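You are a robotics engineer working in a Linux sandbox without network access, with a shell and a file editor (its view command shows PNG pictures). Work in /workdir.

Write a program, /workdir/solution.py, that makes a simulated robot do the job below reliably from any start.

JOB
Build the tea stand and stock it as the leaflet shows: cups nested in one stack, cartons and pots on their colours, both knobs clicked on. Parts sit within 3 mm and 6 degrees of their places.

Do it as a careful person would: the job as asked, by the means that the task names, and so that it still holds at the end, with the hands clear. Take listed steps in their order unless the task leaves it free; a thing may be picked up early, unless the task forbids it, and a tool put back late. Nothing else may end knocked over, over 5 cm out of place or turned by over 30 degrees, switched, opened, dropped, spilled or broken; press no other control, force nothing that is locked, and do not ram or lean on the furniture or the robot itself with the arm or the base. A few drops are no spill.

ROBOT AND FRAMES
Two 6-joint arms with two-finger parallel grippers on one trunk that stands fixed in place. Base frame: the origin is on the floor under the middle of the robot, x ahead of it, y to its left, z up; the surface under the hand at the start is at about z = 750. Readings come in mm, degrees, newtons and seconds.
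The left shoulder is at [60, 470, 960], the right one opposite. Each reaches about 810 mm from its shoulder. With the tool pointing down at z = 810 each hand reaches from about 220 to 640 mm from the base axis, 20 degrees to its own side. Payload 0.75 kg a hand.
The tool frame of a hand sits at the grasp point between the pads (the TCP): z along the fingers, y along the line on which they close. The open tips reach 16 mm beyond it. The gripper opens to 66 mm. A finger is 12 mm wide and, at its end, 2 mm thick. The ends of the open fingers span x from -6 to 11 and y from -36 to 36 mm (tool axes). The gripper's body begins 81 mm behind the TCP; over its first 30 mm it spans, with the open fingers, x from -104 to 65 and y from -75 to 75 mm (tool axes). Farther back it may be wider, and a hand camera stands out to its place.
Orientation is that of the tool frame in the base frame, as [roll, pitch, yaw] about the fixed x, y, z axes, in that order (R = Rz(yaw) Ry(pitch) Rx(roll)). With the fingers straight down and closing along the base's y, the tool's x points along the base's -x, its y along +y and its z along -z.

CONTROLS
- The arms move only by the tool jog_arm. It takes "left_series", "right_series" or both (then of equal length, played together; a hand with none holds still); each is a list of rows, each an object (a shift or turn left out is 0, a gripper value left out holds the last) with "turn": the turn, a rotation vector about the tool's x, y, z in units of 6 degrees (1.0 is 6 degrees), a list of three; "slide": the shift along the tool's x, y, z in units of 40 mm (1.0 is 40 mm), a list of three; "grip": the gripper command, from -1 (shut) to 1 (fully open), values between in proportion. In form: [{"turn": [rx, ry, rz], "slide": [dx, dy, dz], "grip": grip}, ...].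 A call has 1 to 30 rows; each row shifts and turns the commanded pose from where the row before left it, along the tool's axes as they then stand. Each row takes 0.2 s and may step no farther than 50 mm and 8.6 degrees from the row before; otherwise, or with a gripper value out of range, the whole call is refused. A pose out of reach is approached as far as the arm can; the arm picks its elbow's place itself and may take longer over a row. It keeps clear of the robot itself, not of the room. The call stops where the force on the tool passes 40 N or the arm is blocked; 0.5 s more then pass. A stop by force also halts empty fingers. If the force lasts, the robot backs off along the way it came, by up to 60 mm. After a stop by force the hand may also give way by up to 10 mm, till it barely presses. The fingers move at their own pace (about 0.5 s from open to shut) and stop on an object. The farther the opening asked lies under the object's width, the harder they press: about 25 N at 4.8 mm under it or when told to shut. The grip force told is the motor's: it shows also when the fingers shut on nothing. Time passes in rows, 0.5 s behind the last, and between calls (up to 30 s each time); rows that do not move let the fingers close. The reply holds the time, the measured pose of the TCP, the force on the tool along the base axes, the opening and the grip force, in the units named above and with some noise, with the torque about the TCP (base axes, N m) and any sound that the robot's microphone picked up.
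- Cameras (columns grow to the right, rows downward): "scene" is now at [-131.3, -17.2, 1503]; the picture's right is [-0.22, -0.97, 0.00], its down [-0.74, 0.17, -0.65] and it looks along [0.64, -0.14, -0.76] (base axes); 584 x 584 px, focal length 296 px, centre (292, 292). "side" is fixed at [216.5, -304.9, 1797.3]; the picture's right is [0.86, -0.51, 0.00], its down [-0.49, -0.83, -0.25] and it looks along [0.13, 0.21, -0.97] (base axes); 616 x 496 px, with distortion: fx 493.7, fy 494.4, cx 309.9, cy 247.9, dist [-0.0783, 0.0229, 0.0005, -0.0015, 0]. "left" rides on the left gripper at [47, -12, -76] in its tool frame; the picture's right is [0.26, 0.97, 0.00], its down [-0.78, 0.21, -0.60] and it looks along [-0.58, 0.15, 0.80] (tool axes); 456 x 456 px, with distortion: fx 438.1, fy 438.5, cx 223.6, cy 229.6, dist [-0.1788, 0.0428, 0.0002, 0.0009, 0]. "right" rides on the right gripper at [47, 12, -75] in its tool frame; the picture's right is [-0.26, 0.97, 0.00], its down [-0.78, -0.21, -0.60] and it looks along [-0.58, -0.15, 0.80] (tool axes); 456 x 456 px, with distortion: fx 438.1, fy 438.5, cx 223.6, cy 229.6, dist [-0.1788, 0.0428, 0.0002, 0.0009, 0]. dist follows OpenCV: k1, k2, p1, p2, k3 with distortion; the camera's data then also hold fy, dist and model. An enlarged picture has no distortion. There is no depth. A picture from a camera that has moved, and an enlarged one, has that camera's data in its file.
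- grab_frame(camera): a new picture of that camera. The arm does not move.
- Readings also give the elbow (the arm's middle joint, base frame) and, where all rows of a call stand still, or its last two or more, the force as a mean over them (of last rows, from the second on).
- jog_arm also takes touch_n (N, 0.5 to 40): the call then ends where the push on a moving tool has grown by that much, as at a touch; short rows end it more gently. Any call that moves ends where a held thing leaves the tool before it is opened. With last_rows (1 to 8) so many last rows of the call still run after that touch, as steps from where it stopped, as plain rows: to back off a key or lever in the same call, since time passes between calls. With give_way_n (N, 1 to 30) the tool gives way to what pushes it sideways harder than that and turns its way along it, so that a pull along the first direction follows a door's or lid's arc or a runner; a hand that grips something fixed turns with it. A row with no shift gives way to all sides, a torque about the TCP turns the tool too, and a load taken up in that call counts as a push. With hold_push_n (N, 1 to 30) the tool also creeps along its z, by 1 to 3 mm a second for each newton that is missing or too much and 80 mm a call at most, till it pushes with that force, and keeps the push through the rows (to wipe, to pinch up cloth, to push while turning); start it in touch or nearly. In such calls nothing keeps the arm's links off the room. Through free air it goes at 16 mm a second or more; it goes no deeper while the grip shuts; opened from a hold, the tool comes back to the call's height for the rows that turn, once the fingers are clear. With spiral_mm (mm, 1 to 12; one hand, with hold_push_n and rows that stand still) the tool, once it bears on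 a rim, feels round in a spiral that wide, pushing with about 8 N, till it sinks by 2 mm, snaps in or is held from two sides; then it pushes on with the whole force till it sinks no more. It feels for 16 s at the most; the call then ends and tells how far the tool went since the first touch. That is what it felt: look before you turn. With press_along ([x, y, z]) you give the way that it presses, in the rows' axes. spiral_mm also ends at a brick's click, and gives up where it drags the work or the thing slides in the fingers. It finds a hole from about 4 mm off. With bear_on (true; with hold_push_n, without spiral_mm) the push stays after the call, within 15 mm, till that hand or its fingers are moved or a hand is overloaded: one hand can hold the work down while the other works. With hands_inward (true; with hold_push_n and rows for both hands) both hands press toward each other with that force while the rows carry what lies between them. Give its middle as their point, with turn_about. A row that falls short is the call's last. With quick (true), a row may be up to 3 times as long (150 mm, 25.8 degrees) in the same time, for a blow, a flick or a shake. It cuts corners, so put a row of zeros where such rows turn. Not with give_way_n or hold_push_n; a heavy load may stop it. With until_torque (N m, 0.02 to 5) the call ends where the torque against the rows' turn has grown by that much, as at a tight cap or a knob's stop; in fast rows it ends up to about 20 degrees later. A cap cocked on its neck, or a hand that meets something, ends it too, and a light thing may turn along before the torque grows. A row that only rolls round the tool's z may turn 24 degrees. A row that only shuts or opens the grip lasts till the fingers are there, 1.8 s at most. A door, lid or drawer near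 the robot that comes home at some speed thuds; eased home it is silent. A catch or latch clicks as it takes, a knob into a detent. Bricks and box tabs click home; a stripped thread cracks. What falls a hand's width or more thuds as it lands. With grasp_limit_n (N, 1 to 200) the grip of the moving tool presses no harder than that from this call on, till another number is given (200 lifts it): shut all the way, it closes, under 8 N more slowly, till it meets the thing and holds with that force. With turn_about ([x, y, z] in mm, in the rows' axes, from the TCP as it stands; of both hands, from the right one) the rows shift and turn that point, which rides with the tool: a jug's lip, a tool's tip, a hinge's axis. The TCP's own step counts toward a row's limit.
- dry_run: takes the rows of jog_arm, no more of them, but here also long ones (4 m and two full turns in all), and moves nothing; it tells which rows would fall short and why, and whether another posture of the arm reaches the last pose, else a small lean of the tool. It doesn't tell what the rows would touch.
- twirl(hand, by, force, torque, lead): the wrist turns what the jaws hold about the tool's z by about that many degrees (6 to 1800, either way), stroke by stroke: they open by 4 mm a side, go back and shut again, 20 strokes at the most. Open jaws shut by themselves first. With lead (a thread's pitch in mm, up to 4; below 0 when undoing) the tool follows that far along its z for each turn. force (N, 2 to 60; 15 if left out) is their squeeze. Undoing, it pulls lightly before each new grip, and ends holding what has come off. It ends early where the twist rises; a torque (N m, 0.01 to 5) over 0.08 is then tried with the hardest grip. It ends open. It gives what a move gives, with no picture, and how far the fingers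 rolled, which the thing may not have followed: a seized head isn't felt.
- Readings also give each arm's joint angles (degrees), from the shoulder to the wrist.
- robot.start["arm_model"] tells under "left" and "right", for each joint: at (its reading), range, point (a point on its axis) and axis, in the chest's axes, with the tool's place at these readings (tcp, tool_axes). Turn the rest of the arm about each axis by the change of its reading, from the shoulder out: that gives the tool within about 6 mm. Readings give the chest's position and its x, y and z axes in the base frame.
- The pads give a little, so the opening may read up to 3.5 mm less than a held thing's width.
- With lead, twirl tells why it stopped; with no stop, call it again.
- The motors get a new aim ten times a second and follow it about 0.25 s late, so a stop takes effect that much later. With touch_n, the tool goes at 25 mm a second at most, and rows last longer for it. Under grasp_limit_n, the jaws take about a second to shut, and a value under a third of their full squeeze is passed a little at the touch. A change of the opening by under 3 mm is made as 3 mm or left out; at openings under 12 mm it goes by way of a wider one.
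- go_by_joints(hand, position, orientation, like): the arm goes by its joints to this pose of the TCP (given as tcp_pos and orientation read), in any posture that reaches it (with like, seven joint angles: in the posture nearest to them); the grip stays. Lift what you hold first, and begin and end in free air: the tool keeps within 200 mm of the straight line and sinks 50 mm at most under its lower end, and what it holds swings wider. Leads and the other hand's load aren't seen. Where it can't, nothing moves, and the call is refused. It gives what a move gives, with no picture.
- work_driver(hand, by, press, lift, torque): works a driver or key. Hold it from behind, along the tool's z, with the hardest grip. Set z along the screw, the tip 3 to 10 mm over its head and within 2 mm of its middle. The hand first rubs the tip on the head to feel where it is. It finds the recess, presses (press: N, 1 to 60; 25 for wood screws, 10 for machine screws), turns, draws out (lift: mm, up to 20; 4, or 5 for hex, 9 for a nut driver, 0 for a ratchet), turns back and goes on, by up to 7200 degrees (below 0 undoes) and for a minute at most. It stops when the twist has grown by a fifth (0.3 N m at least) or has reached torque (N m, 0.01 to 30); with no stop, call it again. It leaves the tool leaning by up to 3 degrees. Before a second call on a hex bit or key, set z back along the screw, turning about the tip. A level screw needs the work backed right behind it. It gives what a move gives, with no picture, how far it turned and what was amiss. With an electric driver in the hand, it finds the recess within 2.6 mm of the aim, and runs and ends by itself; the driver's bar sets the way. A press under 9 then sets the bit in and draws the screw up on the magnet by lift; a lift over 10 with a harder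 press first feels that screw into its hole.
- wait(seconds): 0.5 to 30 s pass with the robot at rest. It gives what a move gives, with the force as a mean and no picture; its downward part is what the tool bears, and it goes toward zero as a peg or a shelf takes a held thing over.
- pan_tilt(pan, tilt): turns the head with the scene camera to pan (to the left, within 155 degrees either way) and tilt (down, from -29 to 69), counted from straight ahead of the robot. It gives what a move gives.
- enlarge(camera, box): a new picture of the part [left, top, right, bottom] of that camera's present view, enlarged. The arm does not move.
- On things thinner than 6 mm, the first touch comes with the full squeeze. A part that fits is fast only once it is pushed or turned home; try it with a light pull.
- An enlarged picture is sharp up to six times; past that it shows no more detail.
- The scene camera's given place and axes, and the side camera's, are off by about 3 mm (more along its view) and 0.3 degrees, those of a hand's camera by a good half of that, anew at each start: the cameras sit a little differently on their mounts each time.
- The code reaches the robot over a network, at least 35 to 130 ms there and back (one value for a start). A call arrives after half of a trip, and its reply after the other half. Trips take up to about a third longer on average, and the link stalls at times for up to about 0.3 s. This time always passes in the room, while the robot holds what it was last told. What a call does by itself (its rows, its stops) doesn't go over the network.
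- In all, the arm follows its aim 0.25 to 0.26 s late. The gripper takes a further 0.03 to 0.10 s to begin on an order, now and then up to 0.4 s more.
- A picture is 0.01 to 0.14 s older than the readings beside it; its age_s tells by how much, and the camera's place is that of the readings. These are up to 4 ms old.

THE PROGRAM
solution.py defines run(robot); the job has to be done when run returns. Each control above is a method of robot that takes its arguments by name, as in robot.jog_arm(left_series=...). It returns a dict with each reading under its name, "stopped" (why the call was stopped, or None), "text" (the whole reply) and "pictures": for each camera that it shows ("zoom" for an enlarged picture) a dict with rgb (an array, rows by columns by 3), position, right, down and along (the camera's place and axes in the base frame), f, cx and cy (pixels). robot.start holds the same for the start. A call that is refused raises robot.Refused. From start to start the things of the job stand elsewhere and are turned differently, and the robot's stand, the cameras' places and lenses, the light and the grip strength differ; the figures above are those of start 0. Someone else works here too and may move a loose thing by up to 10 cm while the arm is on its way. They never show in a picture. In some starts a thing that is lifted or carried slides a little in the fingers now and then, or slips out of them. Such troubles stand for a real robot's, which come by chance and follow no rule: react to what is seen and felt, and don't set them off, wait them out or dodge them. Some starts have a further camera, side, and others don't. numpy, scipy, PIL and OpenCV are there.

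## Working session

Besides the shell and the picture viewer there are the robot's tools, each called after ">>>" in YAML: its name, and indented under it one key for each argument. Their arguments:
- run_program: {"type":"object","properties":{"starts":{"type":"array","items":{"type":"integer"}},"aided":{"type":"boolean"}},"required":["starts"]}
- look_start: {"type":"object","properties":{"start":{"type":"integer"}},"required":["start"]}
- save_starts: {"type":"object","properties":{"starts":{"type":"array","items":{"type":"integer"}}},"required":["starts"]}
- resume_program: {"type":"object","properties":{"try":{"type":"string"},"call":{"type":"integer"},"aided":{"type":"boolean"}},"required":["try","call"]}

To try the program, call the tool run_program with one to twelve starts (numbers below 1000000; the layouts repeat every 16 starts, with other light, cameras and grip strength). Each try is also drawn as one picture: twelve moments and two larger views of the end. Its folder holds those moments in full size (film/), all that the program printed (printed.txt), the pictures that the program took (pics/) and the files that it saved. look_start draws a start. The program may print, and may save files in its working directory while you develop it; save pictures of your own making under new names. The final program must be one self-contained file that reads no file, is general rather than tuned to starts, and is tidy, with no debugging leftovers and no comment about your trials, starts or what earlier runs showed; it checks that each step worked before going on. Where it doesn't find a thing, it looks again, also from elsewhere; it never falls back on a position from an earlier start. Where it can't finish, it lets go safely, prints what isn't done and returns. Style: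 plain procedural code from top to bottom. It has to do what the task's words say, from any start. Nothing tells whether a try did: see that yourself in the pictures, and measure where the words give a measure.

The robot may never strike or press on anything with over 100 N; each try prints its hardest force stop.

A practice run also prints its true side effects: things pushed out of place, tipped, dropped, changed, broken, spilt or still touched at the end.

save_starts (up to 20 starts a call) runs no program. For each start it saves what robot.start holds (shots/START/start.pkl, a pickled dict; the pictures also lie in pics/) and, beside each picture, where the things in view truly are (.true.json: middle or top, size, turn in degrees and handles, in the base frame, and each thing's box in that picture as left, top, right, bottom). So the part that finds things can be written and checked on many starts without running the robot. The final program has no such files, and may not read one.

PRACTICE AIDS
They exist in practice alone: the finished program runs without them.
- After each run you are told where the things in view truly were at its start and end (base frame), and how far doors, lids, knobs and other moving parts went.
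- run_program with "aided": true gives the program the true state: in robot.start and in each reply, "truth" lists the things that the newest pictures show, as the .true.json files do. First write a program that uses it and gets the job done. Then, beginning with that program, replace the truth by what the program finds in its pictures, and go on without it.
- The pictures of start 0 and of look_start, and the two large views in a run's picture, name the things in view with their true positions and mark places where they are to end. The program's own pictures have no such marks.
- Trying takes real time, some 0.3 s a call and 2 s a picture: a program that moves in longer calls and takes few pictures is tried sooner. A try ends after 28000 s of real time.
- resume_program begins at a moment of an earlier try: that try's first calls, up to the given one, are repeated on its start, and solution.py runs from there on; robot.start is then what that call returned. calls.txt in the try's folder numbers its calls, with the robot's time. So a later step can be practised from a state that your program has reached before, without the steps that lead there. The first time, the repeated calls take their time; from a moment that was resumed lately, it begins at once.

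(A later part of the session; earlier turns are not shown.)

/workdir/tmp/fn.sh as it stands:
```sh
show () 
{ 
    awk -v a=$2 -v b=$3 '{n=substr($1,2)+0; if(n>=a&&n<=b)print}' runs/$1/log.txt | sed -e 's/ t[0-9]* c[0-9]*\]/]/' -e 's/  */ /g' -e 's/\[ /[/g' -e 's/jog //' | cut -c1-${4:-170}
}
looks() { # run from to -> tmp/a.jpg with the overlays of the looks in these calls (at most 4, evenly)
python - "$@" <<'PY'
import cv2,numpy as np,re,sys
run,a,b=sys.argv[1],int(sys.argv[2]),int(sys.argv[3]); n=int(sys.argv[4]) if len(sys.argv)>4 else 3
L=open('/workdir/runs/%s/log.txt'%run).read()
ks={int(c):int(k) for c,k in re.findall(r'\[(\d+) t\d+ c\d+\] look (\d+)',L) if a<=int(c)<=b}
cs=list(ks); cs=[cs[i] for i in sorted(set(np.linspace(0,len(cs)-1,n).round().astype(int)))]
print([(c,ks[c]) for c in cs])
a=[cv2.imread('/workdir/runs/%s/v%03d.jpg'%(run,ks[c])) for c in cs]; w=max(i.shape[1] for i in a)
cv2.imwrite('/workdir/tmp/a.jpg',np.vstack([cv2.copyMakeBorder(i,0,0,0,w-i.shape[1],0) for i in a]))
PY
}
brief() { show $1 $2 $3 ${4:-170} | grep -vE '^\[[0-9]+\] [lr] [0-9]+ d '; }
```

View /workdir/tmp/a.jpg

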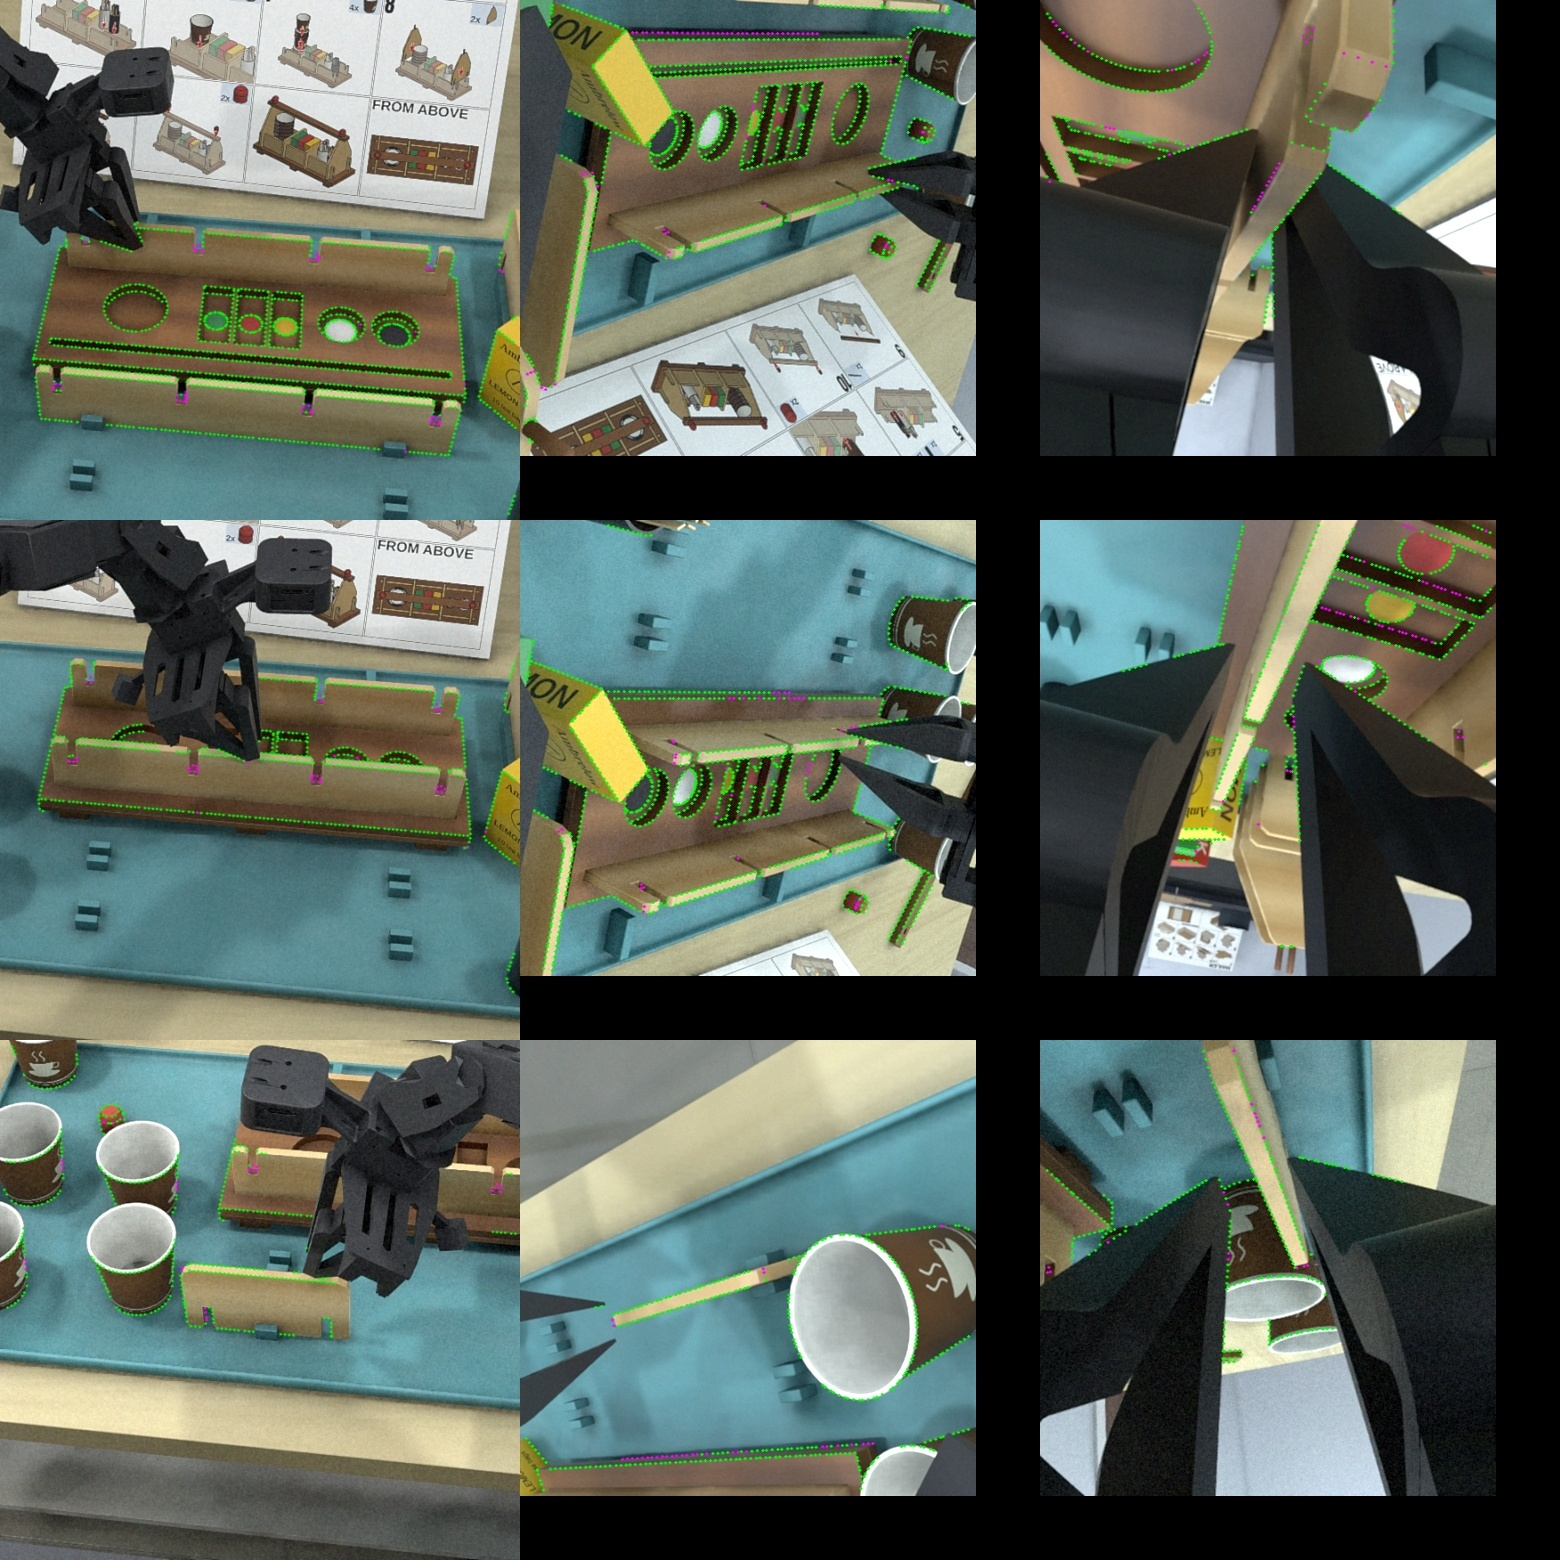

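```bash
cd /workdir; . tmp/fn.sh; show 036_start20 300 392 170; looks 036_start20 305 400 3
```

```text
[300] look 42 s0.92 r0.91 l0.81 corr 0.3 slip [0.6 0.7 -0.2 0.7 -0. 0. ] 0.84[90, 50, 39] at 
[300] PICK first divider True 5.2
[301] l 3 d [-2. 5. 53.8] mv [-4.8 1.4 54.1] off [-4.5 1.3 -9. ] w 4.8 F [0 0 -6] [-152.42 68.8 68.12 0.7 0.7 -91.24]
[302] l 24 d [145.7 -73.3 36.6] mv [151.7 -66.3 37.5] off [1.1 3.5 -2. ] w 4.8 F [-11 15 -2] [0.09 3.74 105.24 0.38 0.91 0.07]
[303] l 2 d [-0.1 -0.6 -30.1] mv [2.4 -2.4 -23.7] off [3.3 1.3 4.4] w 4.8 F [2 -1 3] [3.03 0.91 81.57 -0.04 0.29 0.22]
[306] look 43 s0.91 r0.91 l0.74 corr 0.5 slip [0. 0. -0.1 -0. 0.2 -0. ] 0.72[0, 104, 23] at [3. 0.9 80.96 -0.01 0.54 0.13] 
[307] l 1 d [-3.6 -1.1 0. ] mv [-4.1 -1.3 -10.6] off [2.7 0.8 -6.3] w 4.8 F [10 -10 1] [-1.06 0.16 70.33 0.6 0.48 -0.23]
[308] l 1 d [0.6 0.3 0. ] mv [-1.2 0.3 -7.3] off [0.8 0.7 -13.8] w 4.8 F [14 -15 0] [-2.41 0.36 62.99 0.46 0.57 -0.16]
[309] l 1 d [1.8 -0.1 0.1] mv [1. -0.9 -0. ] off [-0.1 -0.2 -13.8] w 4.8 F [14 -17 -1] [-1.03 -0.95 62.98 0.09 0.18 -0.34]
[310] l 1 d [-1.4 2. -17.7] mv [-1.6 4. -11.3] off [-0.4 1.6 -7.5] w 4.8 F [3 -3 -2] [-2.69 3.61 51.66 0.57 0.22 0.41]
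[311] l 1 d [-0. -1.2 -13.3] mv [0.1 0. -4. ] off [-0.3 2.8 1.8] w 4.8 F [-11 13 1] [-2.78 3.8 47.7 0.75 0.41 0.32]
[312] l 1 d [1.6 -2.5 0. ] mv [1.7 -2.6 -2.2] off [-0.2 2.7 -0.4] w 4.8 F [-12 14 -1] [-1.06 0.92 45.51 0.49 0.42 0.36]
[313] l 1 d [0.3 -0.2 0. ] mv [1.8 -1.8 -1.2] off [1.1 0.9 -1.6] w 4.8 F [7 -8 2] [1.4 -1.17 44.28 0.18 -0.28 -0.15]
[314] l 1 d [-1.1 1.1 -0. ] mv [-1.7 1.3 -0.9] off [0.6 1.3 -2.6] w 4.8 F [0 0 0] [-0.79 0.4 43.33 0.39 0.21 0.14]
[315] l 1 d [0.7 -0.5 0. ] mv [-0.3 0.6 -0.2] off [-0.4 2.4 -2.8] w 4.8 F [-7 8 -1] [-1.32 1.23 43.15 0.65 0.4 0.08]
[316] l 1 d [0.8 -0.9 0. ] mv [0.5 -0.3 0.4] off [-0.7 2.9 -2.5] w 4.8 F [-7 9 0] [-0.58 0.94 43.53 0.64 0.2 -0.01]
[317] l 1 d [0.2 -0.5 0. ] mv [1.4 -2.7 1. ] off [0.4 0.6 -1.5] w 4.8 F [1 0 2] [1.44 -2.44 44.5 0. -0.38 -0.35]
[318] l 1 d [-1.1 2.1 -0. ] mv [-2.2 1.9 -2.1] off [-0.6 0.6 -3.7] w 4.8 F [-3 3 -2] [-1.47 -0.01 42.37 0.48 0.3 -0.01]
[319] l 1 d [1.2 -0.4 0. ] mv [-0. 0.4 0.1] off [-1.8 1.4 -3.6] w 4.8 F [-6 7 0] [-1.47 0.47 42.47 0.56 0.3 -0.06]
[320] l 1 d [0.8 -0.4 0. ] mv [2.6 -1.3 1.4] off [-0.1 0.4 -2.2] w 4.8 F [1 -2 0] [2.08 -0.89 43.91 0.49 -0.61 -0.42]
[321] l 1 d [-1.6 0.9 -0. ] mv [-1.9 2.1 -1.3] off [-0.2 1.7 -3.5] w 4.8 F [-3 5 0] [-0.54 1.55 42.57 0.8 0.08 -0.09]
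[322] l 1 d [0.6 -1.3 0. ] mv [0. -0.9 0. ] off [-0.8 2.1 -3.5] w 4.8 F [-4 4 1] [-0.53 0.39 42.57 0.54 0.09 -0.14]
[322] lower 50.5 True [-0.53 0.39 42.57 0.54 0.09 -0.14]
[322] lower 45.5 True [-0.53 0.39 42.57 0.54 0.09 -0.14]
[323] l 1 d [-1.3 1.2 -12.2] mv [0.5 -1.2 -3.8] off [0.9 -0.4 4.9] w 4.8 F [2 -1 4] [0.37 -1.44 38.79 -0.13 -0.29 0.1 ]
[324] l 1 d [-0.2 0.8 -3. ] mv [-0.9 0.5 -2.2] off [0.2 -0.7 5.7] w 4.8 F [2 -2 4] [-0.61 -0.82 36.61 -0.04 -0.2 -0.03]
[325] l 1 d [0.3 0.1 -3. ] mv [0.2 -0.8 -3.3] off [0.1 -1.6 5.4] w 4.8 F [1 -2 3] [-0.36 -1.58 33.34 -0.05 -0.21 -0.21]
[326] l 1 d [0.1 0.8 -1.3] mv [0.6 2.3 -3.7] off [0.6 -0.1 3. ] w 4.8 F [-2 4 2] [0.14 1.62 29.66 0.8 -0.17 -0.19]
[326] lower 32.5 True [0.14 1.62 29.66 0.8 -0.17 -0.19]
[329] look 44 s0.90 r0.90 l0.80 corr 0.2 slip [0.1 0.1 0.2 0.1 -0. 0.1] 0.59[0, 67, 24] at [0.15 1.93 29.9 0.87 -0.3 -0.01] 
[330] l 1 d [-0.1 -0.9 -1.8] mv [-1. -1.2 -1.9] off [-0.3 -0.4 2.8] w 4.8 F [1 -1 2] [-1.05 0.48 28.03 0.63 -0.08 0.03]
[331] l 1 d [0.5 -0.1 -1.5] mv [0.4 -0.1 -0. ] off [-0.3 -0.4 4.3] w 4.8 F [-1 1 2] [-0.53 0.38 28.02 0.62 -0.18 -0.06]
[332] l 1 d [0. -0.1 -1.5] mv [0.2 -0.3 -0.3] off [-0.1 -0.7 5.5] w 4.8 F [2 -2 3] [-0.21 -0.06 27.72 0.45 -0.27 0.05]
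[333] l 1 d [-0.1 0. -1.5] mv [0.3 -0.4 -1.4] off [0.2 -1.1 5.7] w 4.8 F [2 -2 3] [0.22 -0.43 26.32 0.45 -0.38 0.06]
[333] lower 26.0 True [0.22 -0.43 26.32 0.45 -0.38 0.06]
[334] l 1 d [-0.1 0. -2.4] mv [-0.1 0.4 -2.3] off [0.2 -0.7 5.8] w 4.8 F [2 -2 4] [0.14 0.02 24.04 0.46 -0.38 0.17]
[335] l 1 d [-0. -0. -1.5] mv [-0.2 0. -1.7] off [0. -0.7 5.6] w 4.8 F [1 -1 4] [-0.15 0.03 22.36 0.47 -0.29 0.08]
[336] l 1 d [-0. -0. -1.4] mv [0.3 -0.2 -0.4] off [0.3 -0.8 6.5] w 4.8 F [2 -2 4] [0.27 -0.15 21.95 0.46 -0.39 0.08]
[337] l 1 d [-0. -0. -1.3] mv [0.2 -0.2 -0.5] off [0.6 -1. 7.3] w 4.8 F [0 1 5] [0.59 -0.33 21.45 0.46 -0.49 0.09]
[337] lower 21.0 True [0.59 -0.33 21.45 0.46 -0.49 0.09]
[338] l 1 d [-0.2 -0.1 -10.2] mv [0.4 -0.4 -1.3] off [1.1 -1.6 16.3] w 5.2 F [0 -3 14] [1.73 -0.7 20.23 0.52 -1.21 0.19]
[338] lower -1.0 False [1.73 -0.7 20.23 0.52 -1.21 0.19]
[338] ENTER (0, 0) [1.73 -0.7 20.23 0.52 -1.21 0.19]
[339] l 1 d [0.4 -0.1 12.9] mv [-2.2 1. -4. ] off [-1.4 -0.4 -0.7] w 4.8 F [-1 1 1] [-1.38 0.44 16.21 0.66 -0.31 0.22]
[342] look 45 s0.65 r0.71 l0.65 corr 0.2 slip [-0.4 0.6 0.1 0.3 0.4 -0.2] 0.54[0, 56, 18] at [-1.88 1.16 16.13 0.95 0.01 0.12] POOR [('near wall', (0.18), 184), ('far wal
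[343] l 1 d [1.7 -1.2 25. ] mv [-1.6 1.6 6.1] off [-4.4 2.7 -19.7] w 4.8 F [0 0 -6] [-4.42 3.73 22.2 1.92 0.99 0.07]
[344] l 1 d [0. 0.4 10.7] mv [-0.6 -0.6 8.2] off [-5. 1.9 -22.2] w 4.8 F [-1 -1 -7] [-5.19 3.23 30.39 1.99 1.21 -0.35]
[347] look 46 s0.64 r0.70 l0.56 corr 0.1 slip [0.1 -0.1 0. -0.2 -0.1 0.1] 0.60[1, 70, 21] at [-3.55 1.91 30.47 1.74 1.06 -0.52] base [-1.2 -1.2 -0. -0. 0. 0.3] POOR [('ne
[348] l 1 d [-0.2 1. -14. ] mv [3.2 -1.5 3.8] off [-1.7 -0.7 -4.2] w 4.8 F [7 -9 1] [0.68 -0.19 34.26 1.15 0. -0.59]
[349] l 1 d [-2.2 2. -12.3] mv [-2. 2.1 -5.8] off [-1.5 -0.6 2.1] w 4.8 F [-4 4 3] [-1.87 2.03 28.45 1.21 0.5 -0.16]
[350] l 1 d [1. -1.3 -1.8] mv [-0.5 -0.1 -3.3] off [-3. 0.6 0.6] w 4.8 F [-10 13 1] [-2.57 2.13 25.19 1.4 0.69 -0.16]
[351] l 1 d [1.3 -1.2 0.1] mv [2.6 -1.6 0.8] off [-1.8 0.1 1.5] w 4.8 F [3 -3 3] [0.73 -0.06 26.03 0.84 0.02 -0.24]
[351] lower 26.0 True [0.73 -0.06 26.03 0.84 0.02 -0.24]
[352] l 1 d [-0.4 0.2 -3.4] mv [1.1 0.2 -0.6] off [-0.2 0.1 4.3] w 4.8 F [-2 3 3] [2.06 -0.01 25.42 0.66 -0.18 -0.22]
[353] l 1 d [-1.1 0.1 -2. ] mv [-0.8 -0. -2.9] off [0.1 -0. 3.3] w 4.8 F [3 -2 3] [0.82 -0.01 22.47 0.69 0.23 -0.13]
[354] l 1 d [-0.1 -0. -1.5] mv [0.5 -0.1 -0.2] off [0.7 -0.1 4.6] w 4.8 F [1 0 4] [1.56 -0.09 22.26 0.67 0.02 -0.22]
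[355] l 1 d [-0.8 0.1 -1.3] mv [0.3 -0.2 -0.3] off [1.7 -0.4 5.6] w 4.8 F [1 -1 4] [1.86 -0.38 21.96 0.59 0.03 -0.27]
[356] l 1 d [-0.9 0.3 -1.3] mv [-1.5 1.8 -6.9] off [1.2 1.3 -0.1] w 4.8 F [-8 9 1] [-0.66 1.77 15.08 0.91 1.02 0.06]
[356] lower 21.0 True [-0.66 1.77 15.08 0.91 1.02 0.06]
[357] l 1 d [-0.7 0.3 -10.4] mv [0.7 -1.7 -5.6] off [2.5 -0.8 4.7] w 4.8 F [2 -2 4] [0.38 -0.11 9.5 0.72 0.72 -0.3 ]
[358] l 1 d [-0.1 0.1 -4.7] mv [0.2 0.1 -2.9] off [2.8 -0.9 6.6] w 4.8 F [2 -2 4] [0.71 -0.13 6.61 0.65 0.61 -0.13]
[359] l 1 d [-0.1 -0. -3.4] mv [0.2 -0.2 -0.3] off [3.1 -1.1 9.7] w 4.8 F [-4 4 8] [1.04 -0.23 6.31 0.72 0.51 -0.27]
[359] lower -1.0 False [1.04 -0.23 6.31 0.72 0.51 -0.27]
[359] ENTER (0, 0) [1.04 -0.23 6.31 0.72 0.51 -0.27]
[360] l 1 d [0.2 0. 6.2] mv [-0.2 0.1 -0.1] off [2.7 -1. 3.4] w 4.8 F [-3 4 2] [0.84 -0.04 6.21 0.81 0.5 -0.22]
[363] look 47 s0.57 r0.65 l0.75 corr 0.2 slip [-0. -0.1 -0.3 -0.2 -0.3 -0.1] 0.55[0, 46, 26] at [0.76 0.14 5.88 0.62 0.14 -0.41] POOR [('near wall', (0.06), 176), ('far w
[364] l 1 d [2.8 -2.5 40.3] mv [-3.6 1.5 16.2] off [-3.3 3.5 -20.9] w 4.8 F [-1 0 -6] [-4.25 2.3 22.04 1.27 1.58 -0.34]
[365] l 1 d [-0. 0.2 10.7] mv [1.2 -1.5 11.3] off [-1.9 1.9 -20.2] w 4.8 F [1 -2 -6] [-3.08 0.73 33.38 1.25 1.63 -0.23]
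[368] look 48 s0.83 r0.82 l0.71 corr 0.5 slip [1.6 -0.1 0.6 -0.1 -1.7 0.5] 0.56[3, 69, 21] at [0.25 -0.22 34.28 1.12 -0.25 0.04] base [-0.7 -1.2 0. -0. -0. 0.1] POOR [('n
[369] l 1 d [-2.1 2.3 -15.8] mv [-0.4 0.4 -0.5] off [-0.3 -0.1 -4.8] w 4.8 F [3 -2 -1] [0.11 0.03 33.77 1.01 -0.45 -0.28]
[370] l 1 d [-1.8 1.8 -12.7] mv [-1.7 1.6 -5.5] off [-0.2 -0.4 2.4] w 4.8 F [-7 7 1] [-1.77 1.75 28.32 1.12 -0.27 -0.19]
[371] l 1 d [1. -0.7 -1.5] mv [1.5 -0. 0.3] off [0.3 0.2 4.3] w 4.8 F [-1 2 3] [0.28 1.77 28.68 1.18 -0.78 -0.12]
[372] l 1 d [-0.4 -0.4 -1.5] mv [-0.1 -0.9 -1.2] off [0.6 -0.3 4.6] w 4.8 F [-1 1 3] [0.07 0.61 27.49 0.93 -0.65 -0.17]
[373] l 1 d [-0. 0.1 -1.5] mv [0.1 -0.4 -0.6] off [0.7 -0.8 5.5] w 4.8 F [1 -1 3] [0.29 0.13 26.88 0.83 -0.75 -0.3 ]
[374] l 1 d [-0.1 0.2 -1.3] mv [-0.2 -0.2 -2.8] off [0.6 -1.2 4. ] w 4.8 F [2 -3 3] [0. 0.04 24.1 0.92 -0.66 -0.35]
[374] lower 26.0 True [0. 0.04 24.1 0.92 -0.66 -0.35]
[375] l 1 d [-0. 0.1 -1.5] mv [-0.4 0.2 -1.2] off [0.2 -1.1 4.3] w 4.8 F [3 -4 3] [-0.5 0.25 22.91 0.93 -0.56 -0.44]
[376] l 1 d [0.1 0.1 -1.5] mv [-0.3 0.1 -1.4] off [-0.2 -1.1 4.4] w 4.8 F [4 -4 3] [-0.78 0.38 21.52 0.93 -0.57 -0.53]
[376] lower 21.0 True [-0.78 0.38 21.52 0.93 -0.57 -0.53]
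[377] l 1 d [-0.2 -0.1 -10.2] mv [0.2 -0.2 -9. ] off [0.1 -1.3 5.6] w 4.8 F [2 -2 3] [-0.47 0.22 12.56 0.93 -0.69 -0.67]
[378] l 1 d [-0.1 -0. -6.1] mv [0.5 -0.3 -5.5] off [0.7 -1.7 6.2] w 4.8 F [2 -2 5] [0.06 -0.11 7.08 0.94 -0.69 -0.55]
[379] l 1 d [-0.1 -0. -3.7] mv [0.3 0.1 -1.4] off [1.1 -1.6 8.5] w 4.8 F [1 -2 5] [0.59 -0.14 5.68 0.85 -0.89 -0.47]
[380] l 1 d [-0.1 -0. -3. ] mv [0.1 -0.1 -0.6] off [1.2 -1.8 10.9] w 4.8 F [4 -7 9] [1.07 -0.19 5.07 0.91 -1.31 -0.59]
[380] lower -1.0 False [1.07 -0.19 5.07 0.91 -1.31 -0.59]
[380] ENTER (0, 0.7) [1.07 -0.19 5.07 0.91 -1.31 -0.59]
[381] l 1 d [0.2 -0. 7.5] mv [-1.1 0.4 -0.3] off [-0. -1.4 3.2] w 5.2 F [-3 3 1] [-0.28 0.29 4.78 1.02 -1. -0.46]
[384] look 49 s0.83 r0.78 l0.78 corr 0.8 slip [-0.4 -0.2 0.9 0.4 1. 0.6] 0.59[0, 39, 34] at [-1.08 0.26 4.97 1.47 0.11 0.21] POOR [('near wall', (0.08), 173)]
[385] l 1 d [2.7 -2.3 41.3] mv [-2. 1.8 18.3] off [-4.3 3.1 -19.9] w 5.2 F [-1 0 -7] [-4.36 2.69 23.23 2.15 1.46 0.75]
[386] l 1 d [0. 0.2 9.8] mv [0.3 -0.5 10.4] off [-4. 2.6 -19.3] w 4.8 F [-1 0 -6] [-3.93 2.21 33.58 2.12 1.38 0.69]
[389] look 50 s0.85 r0.78 l0.83 corr 0.2 slip [0.5 -0.1 -0. 0.1 -0.6 0.1] 0.42[0, 38, 27] at [-2.31 0.76 33.68 2.2 0.69 0.84] base [-1.2 -1.1 -0. -0.1 0. -0.1] POOR [('ne
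[389] look 51 s0.85 r0.82 l0.77 corr 0.1 slip [0.3 0.5 -0.3 0.3 -0.1 0.3] 0.61[5, 75, 21] at [0.05 0.97 32.59 2.02 -3.06 -0.42] base [-1.2 -1.1 -0. -0.1 0. -0.1] POOR [('
[390] l 1 d [-1.8 1.5 -15. ] mv [2.4 -0.7 3. ] off [0.1 0.4 -1.3] w 4.8 F [4 -6 2] [2.88 -0.29 35.55 1.45 -3.52 -0.48]
[391] l 1 d [-2.2 1.1 -9. ] mv [-1. 0.5 -3.8] off [1.3 -0.2 3.9] w 4.8 F [3 -3 3] [1.81 0.09 31.79 1.37 -3.43 -0.59]
[392] l 1 d [-0.3 -0.2 -2.6] mv [-0.9 0.3 -3.1] off [0.7 0.3 3.4] w 4.8 F [4 -3 2] [0.82 0.38 28.71 1.31 -3.33 -0.42]
[(306, 43), (363, 47), (389, 51)]
```

View /workdir/tmp/a.jpg

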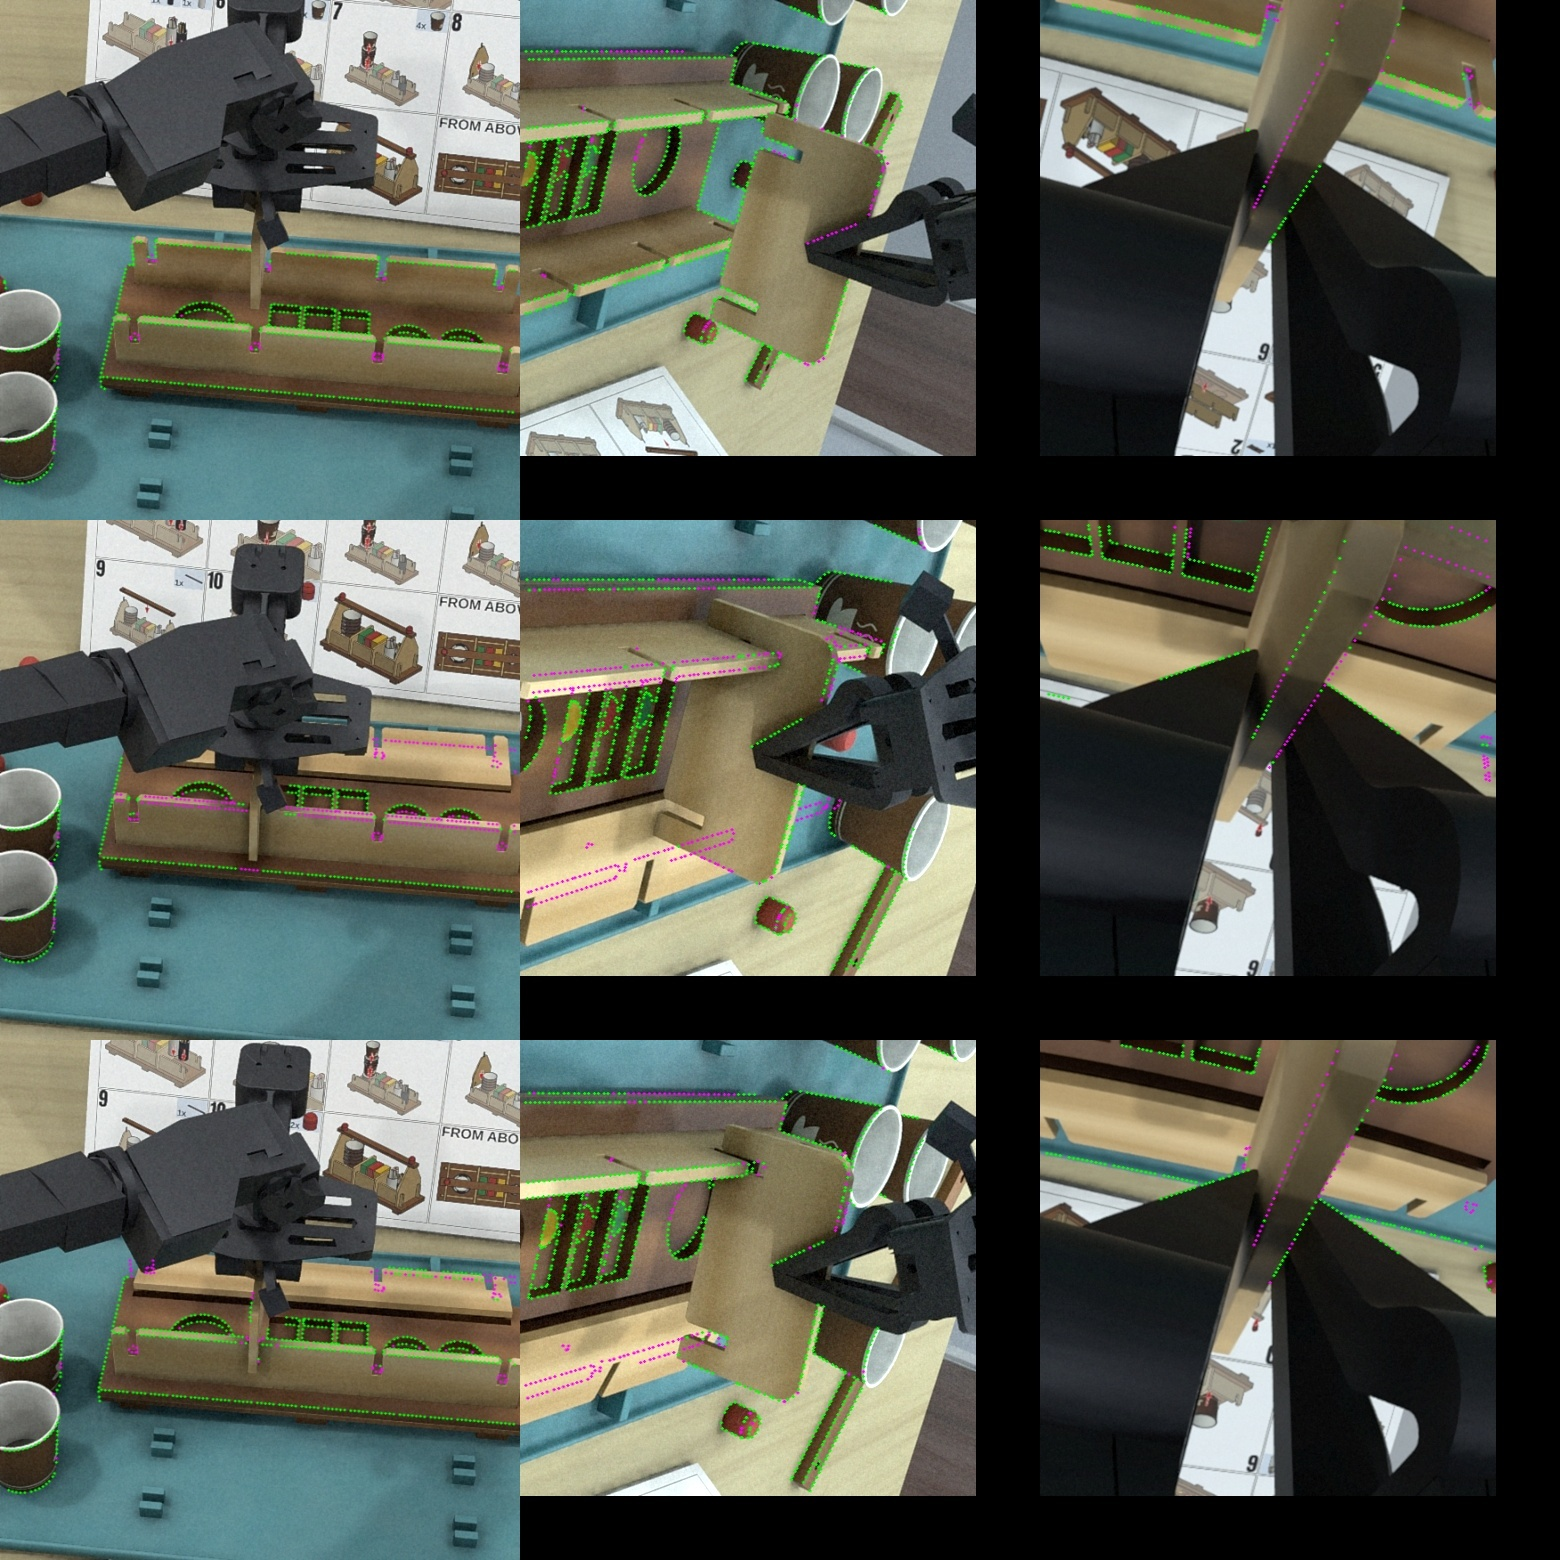

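```bash
cd /workdir; . tmp/fn.sh; looks 036_start20 325 348 3; ls runs/036_start20/pics | grep -E "^(32[6-9]|34[0-2])"
```

```text
[(329, 44), (342, 45), (347, 46)]
340_zoom.json
340_zoom.png
341_left.json
341_left.png
```

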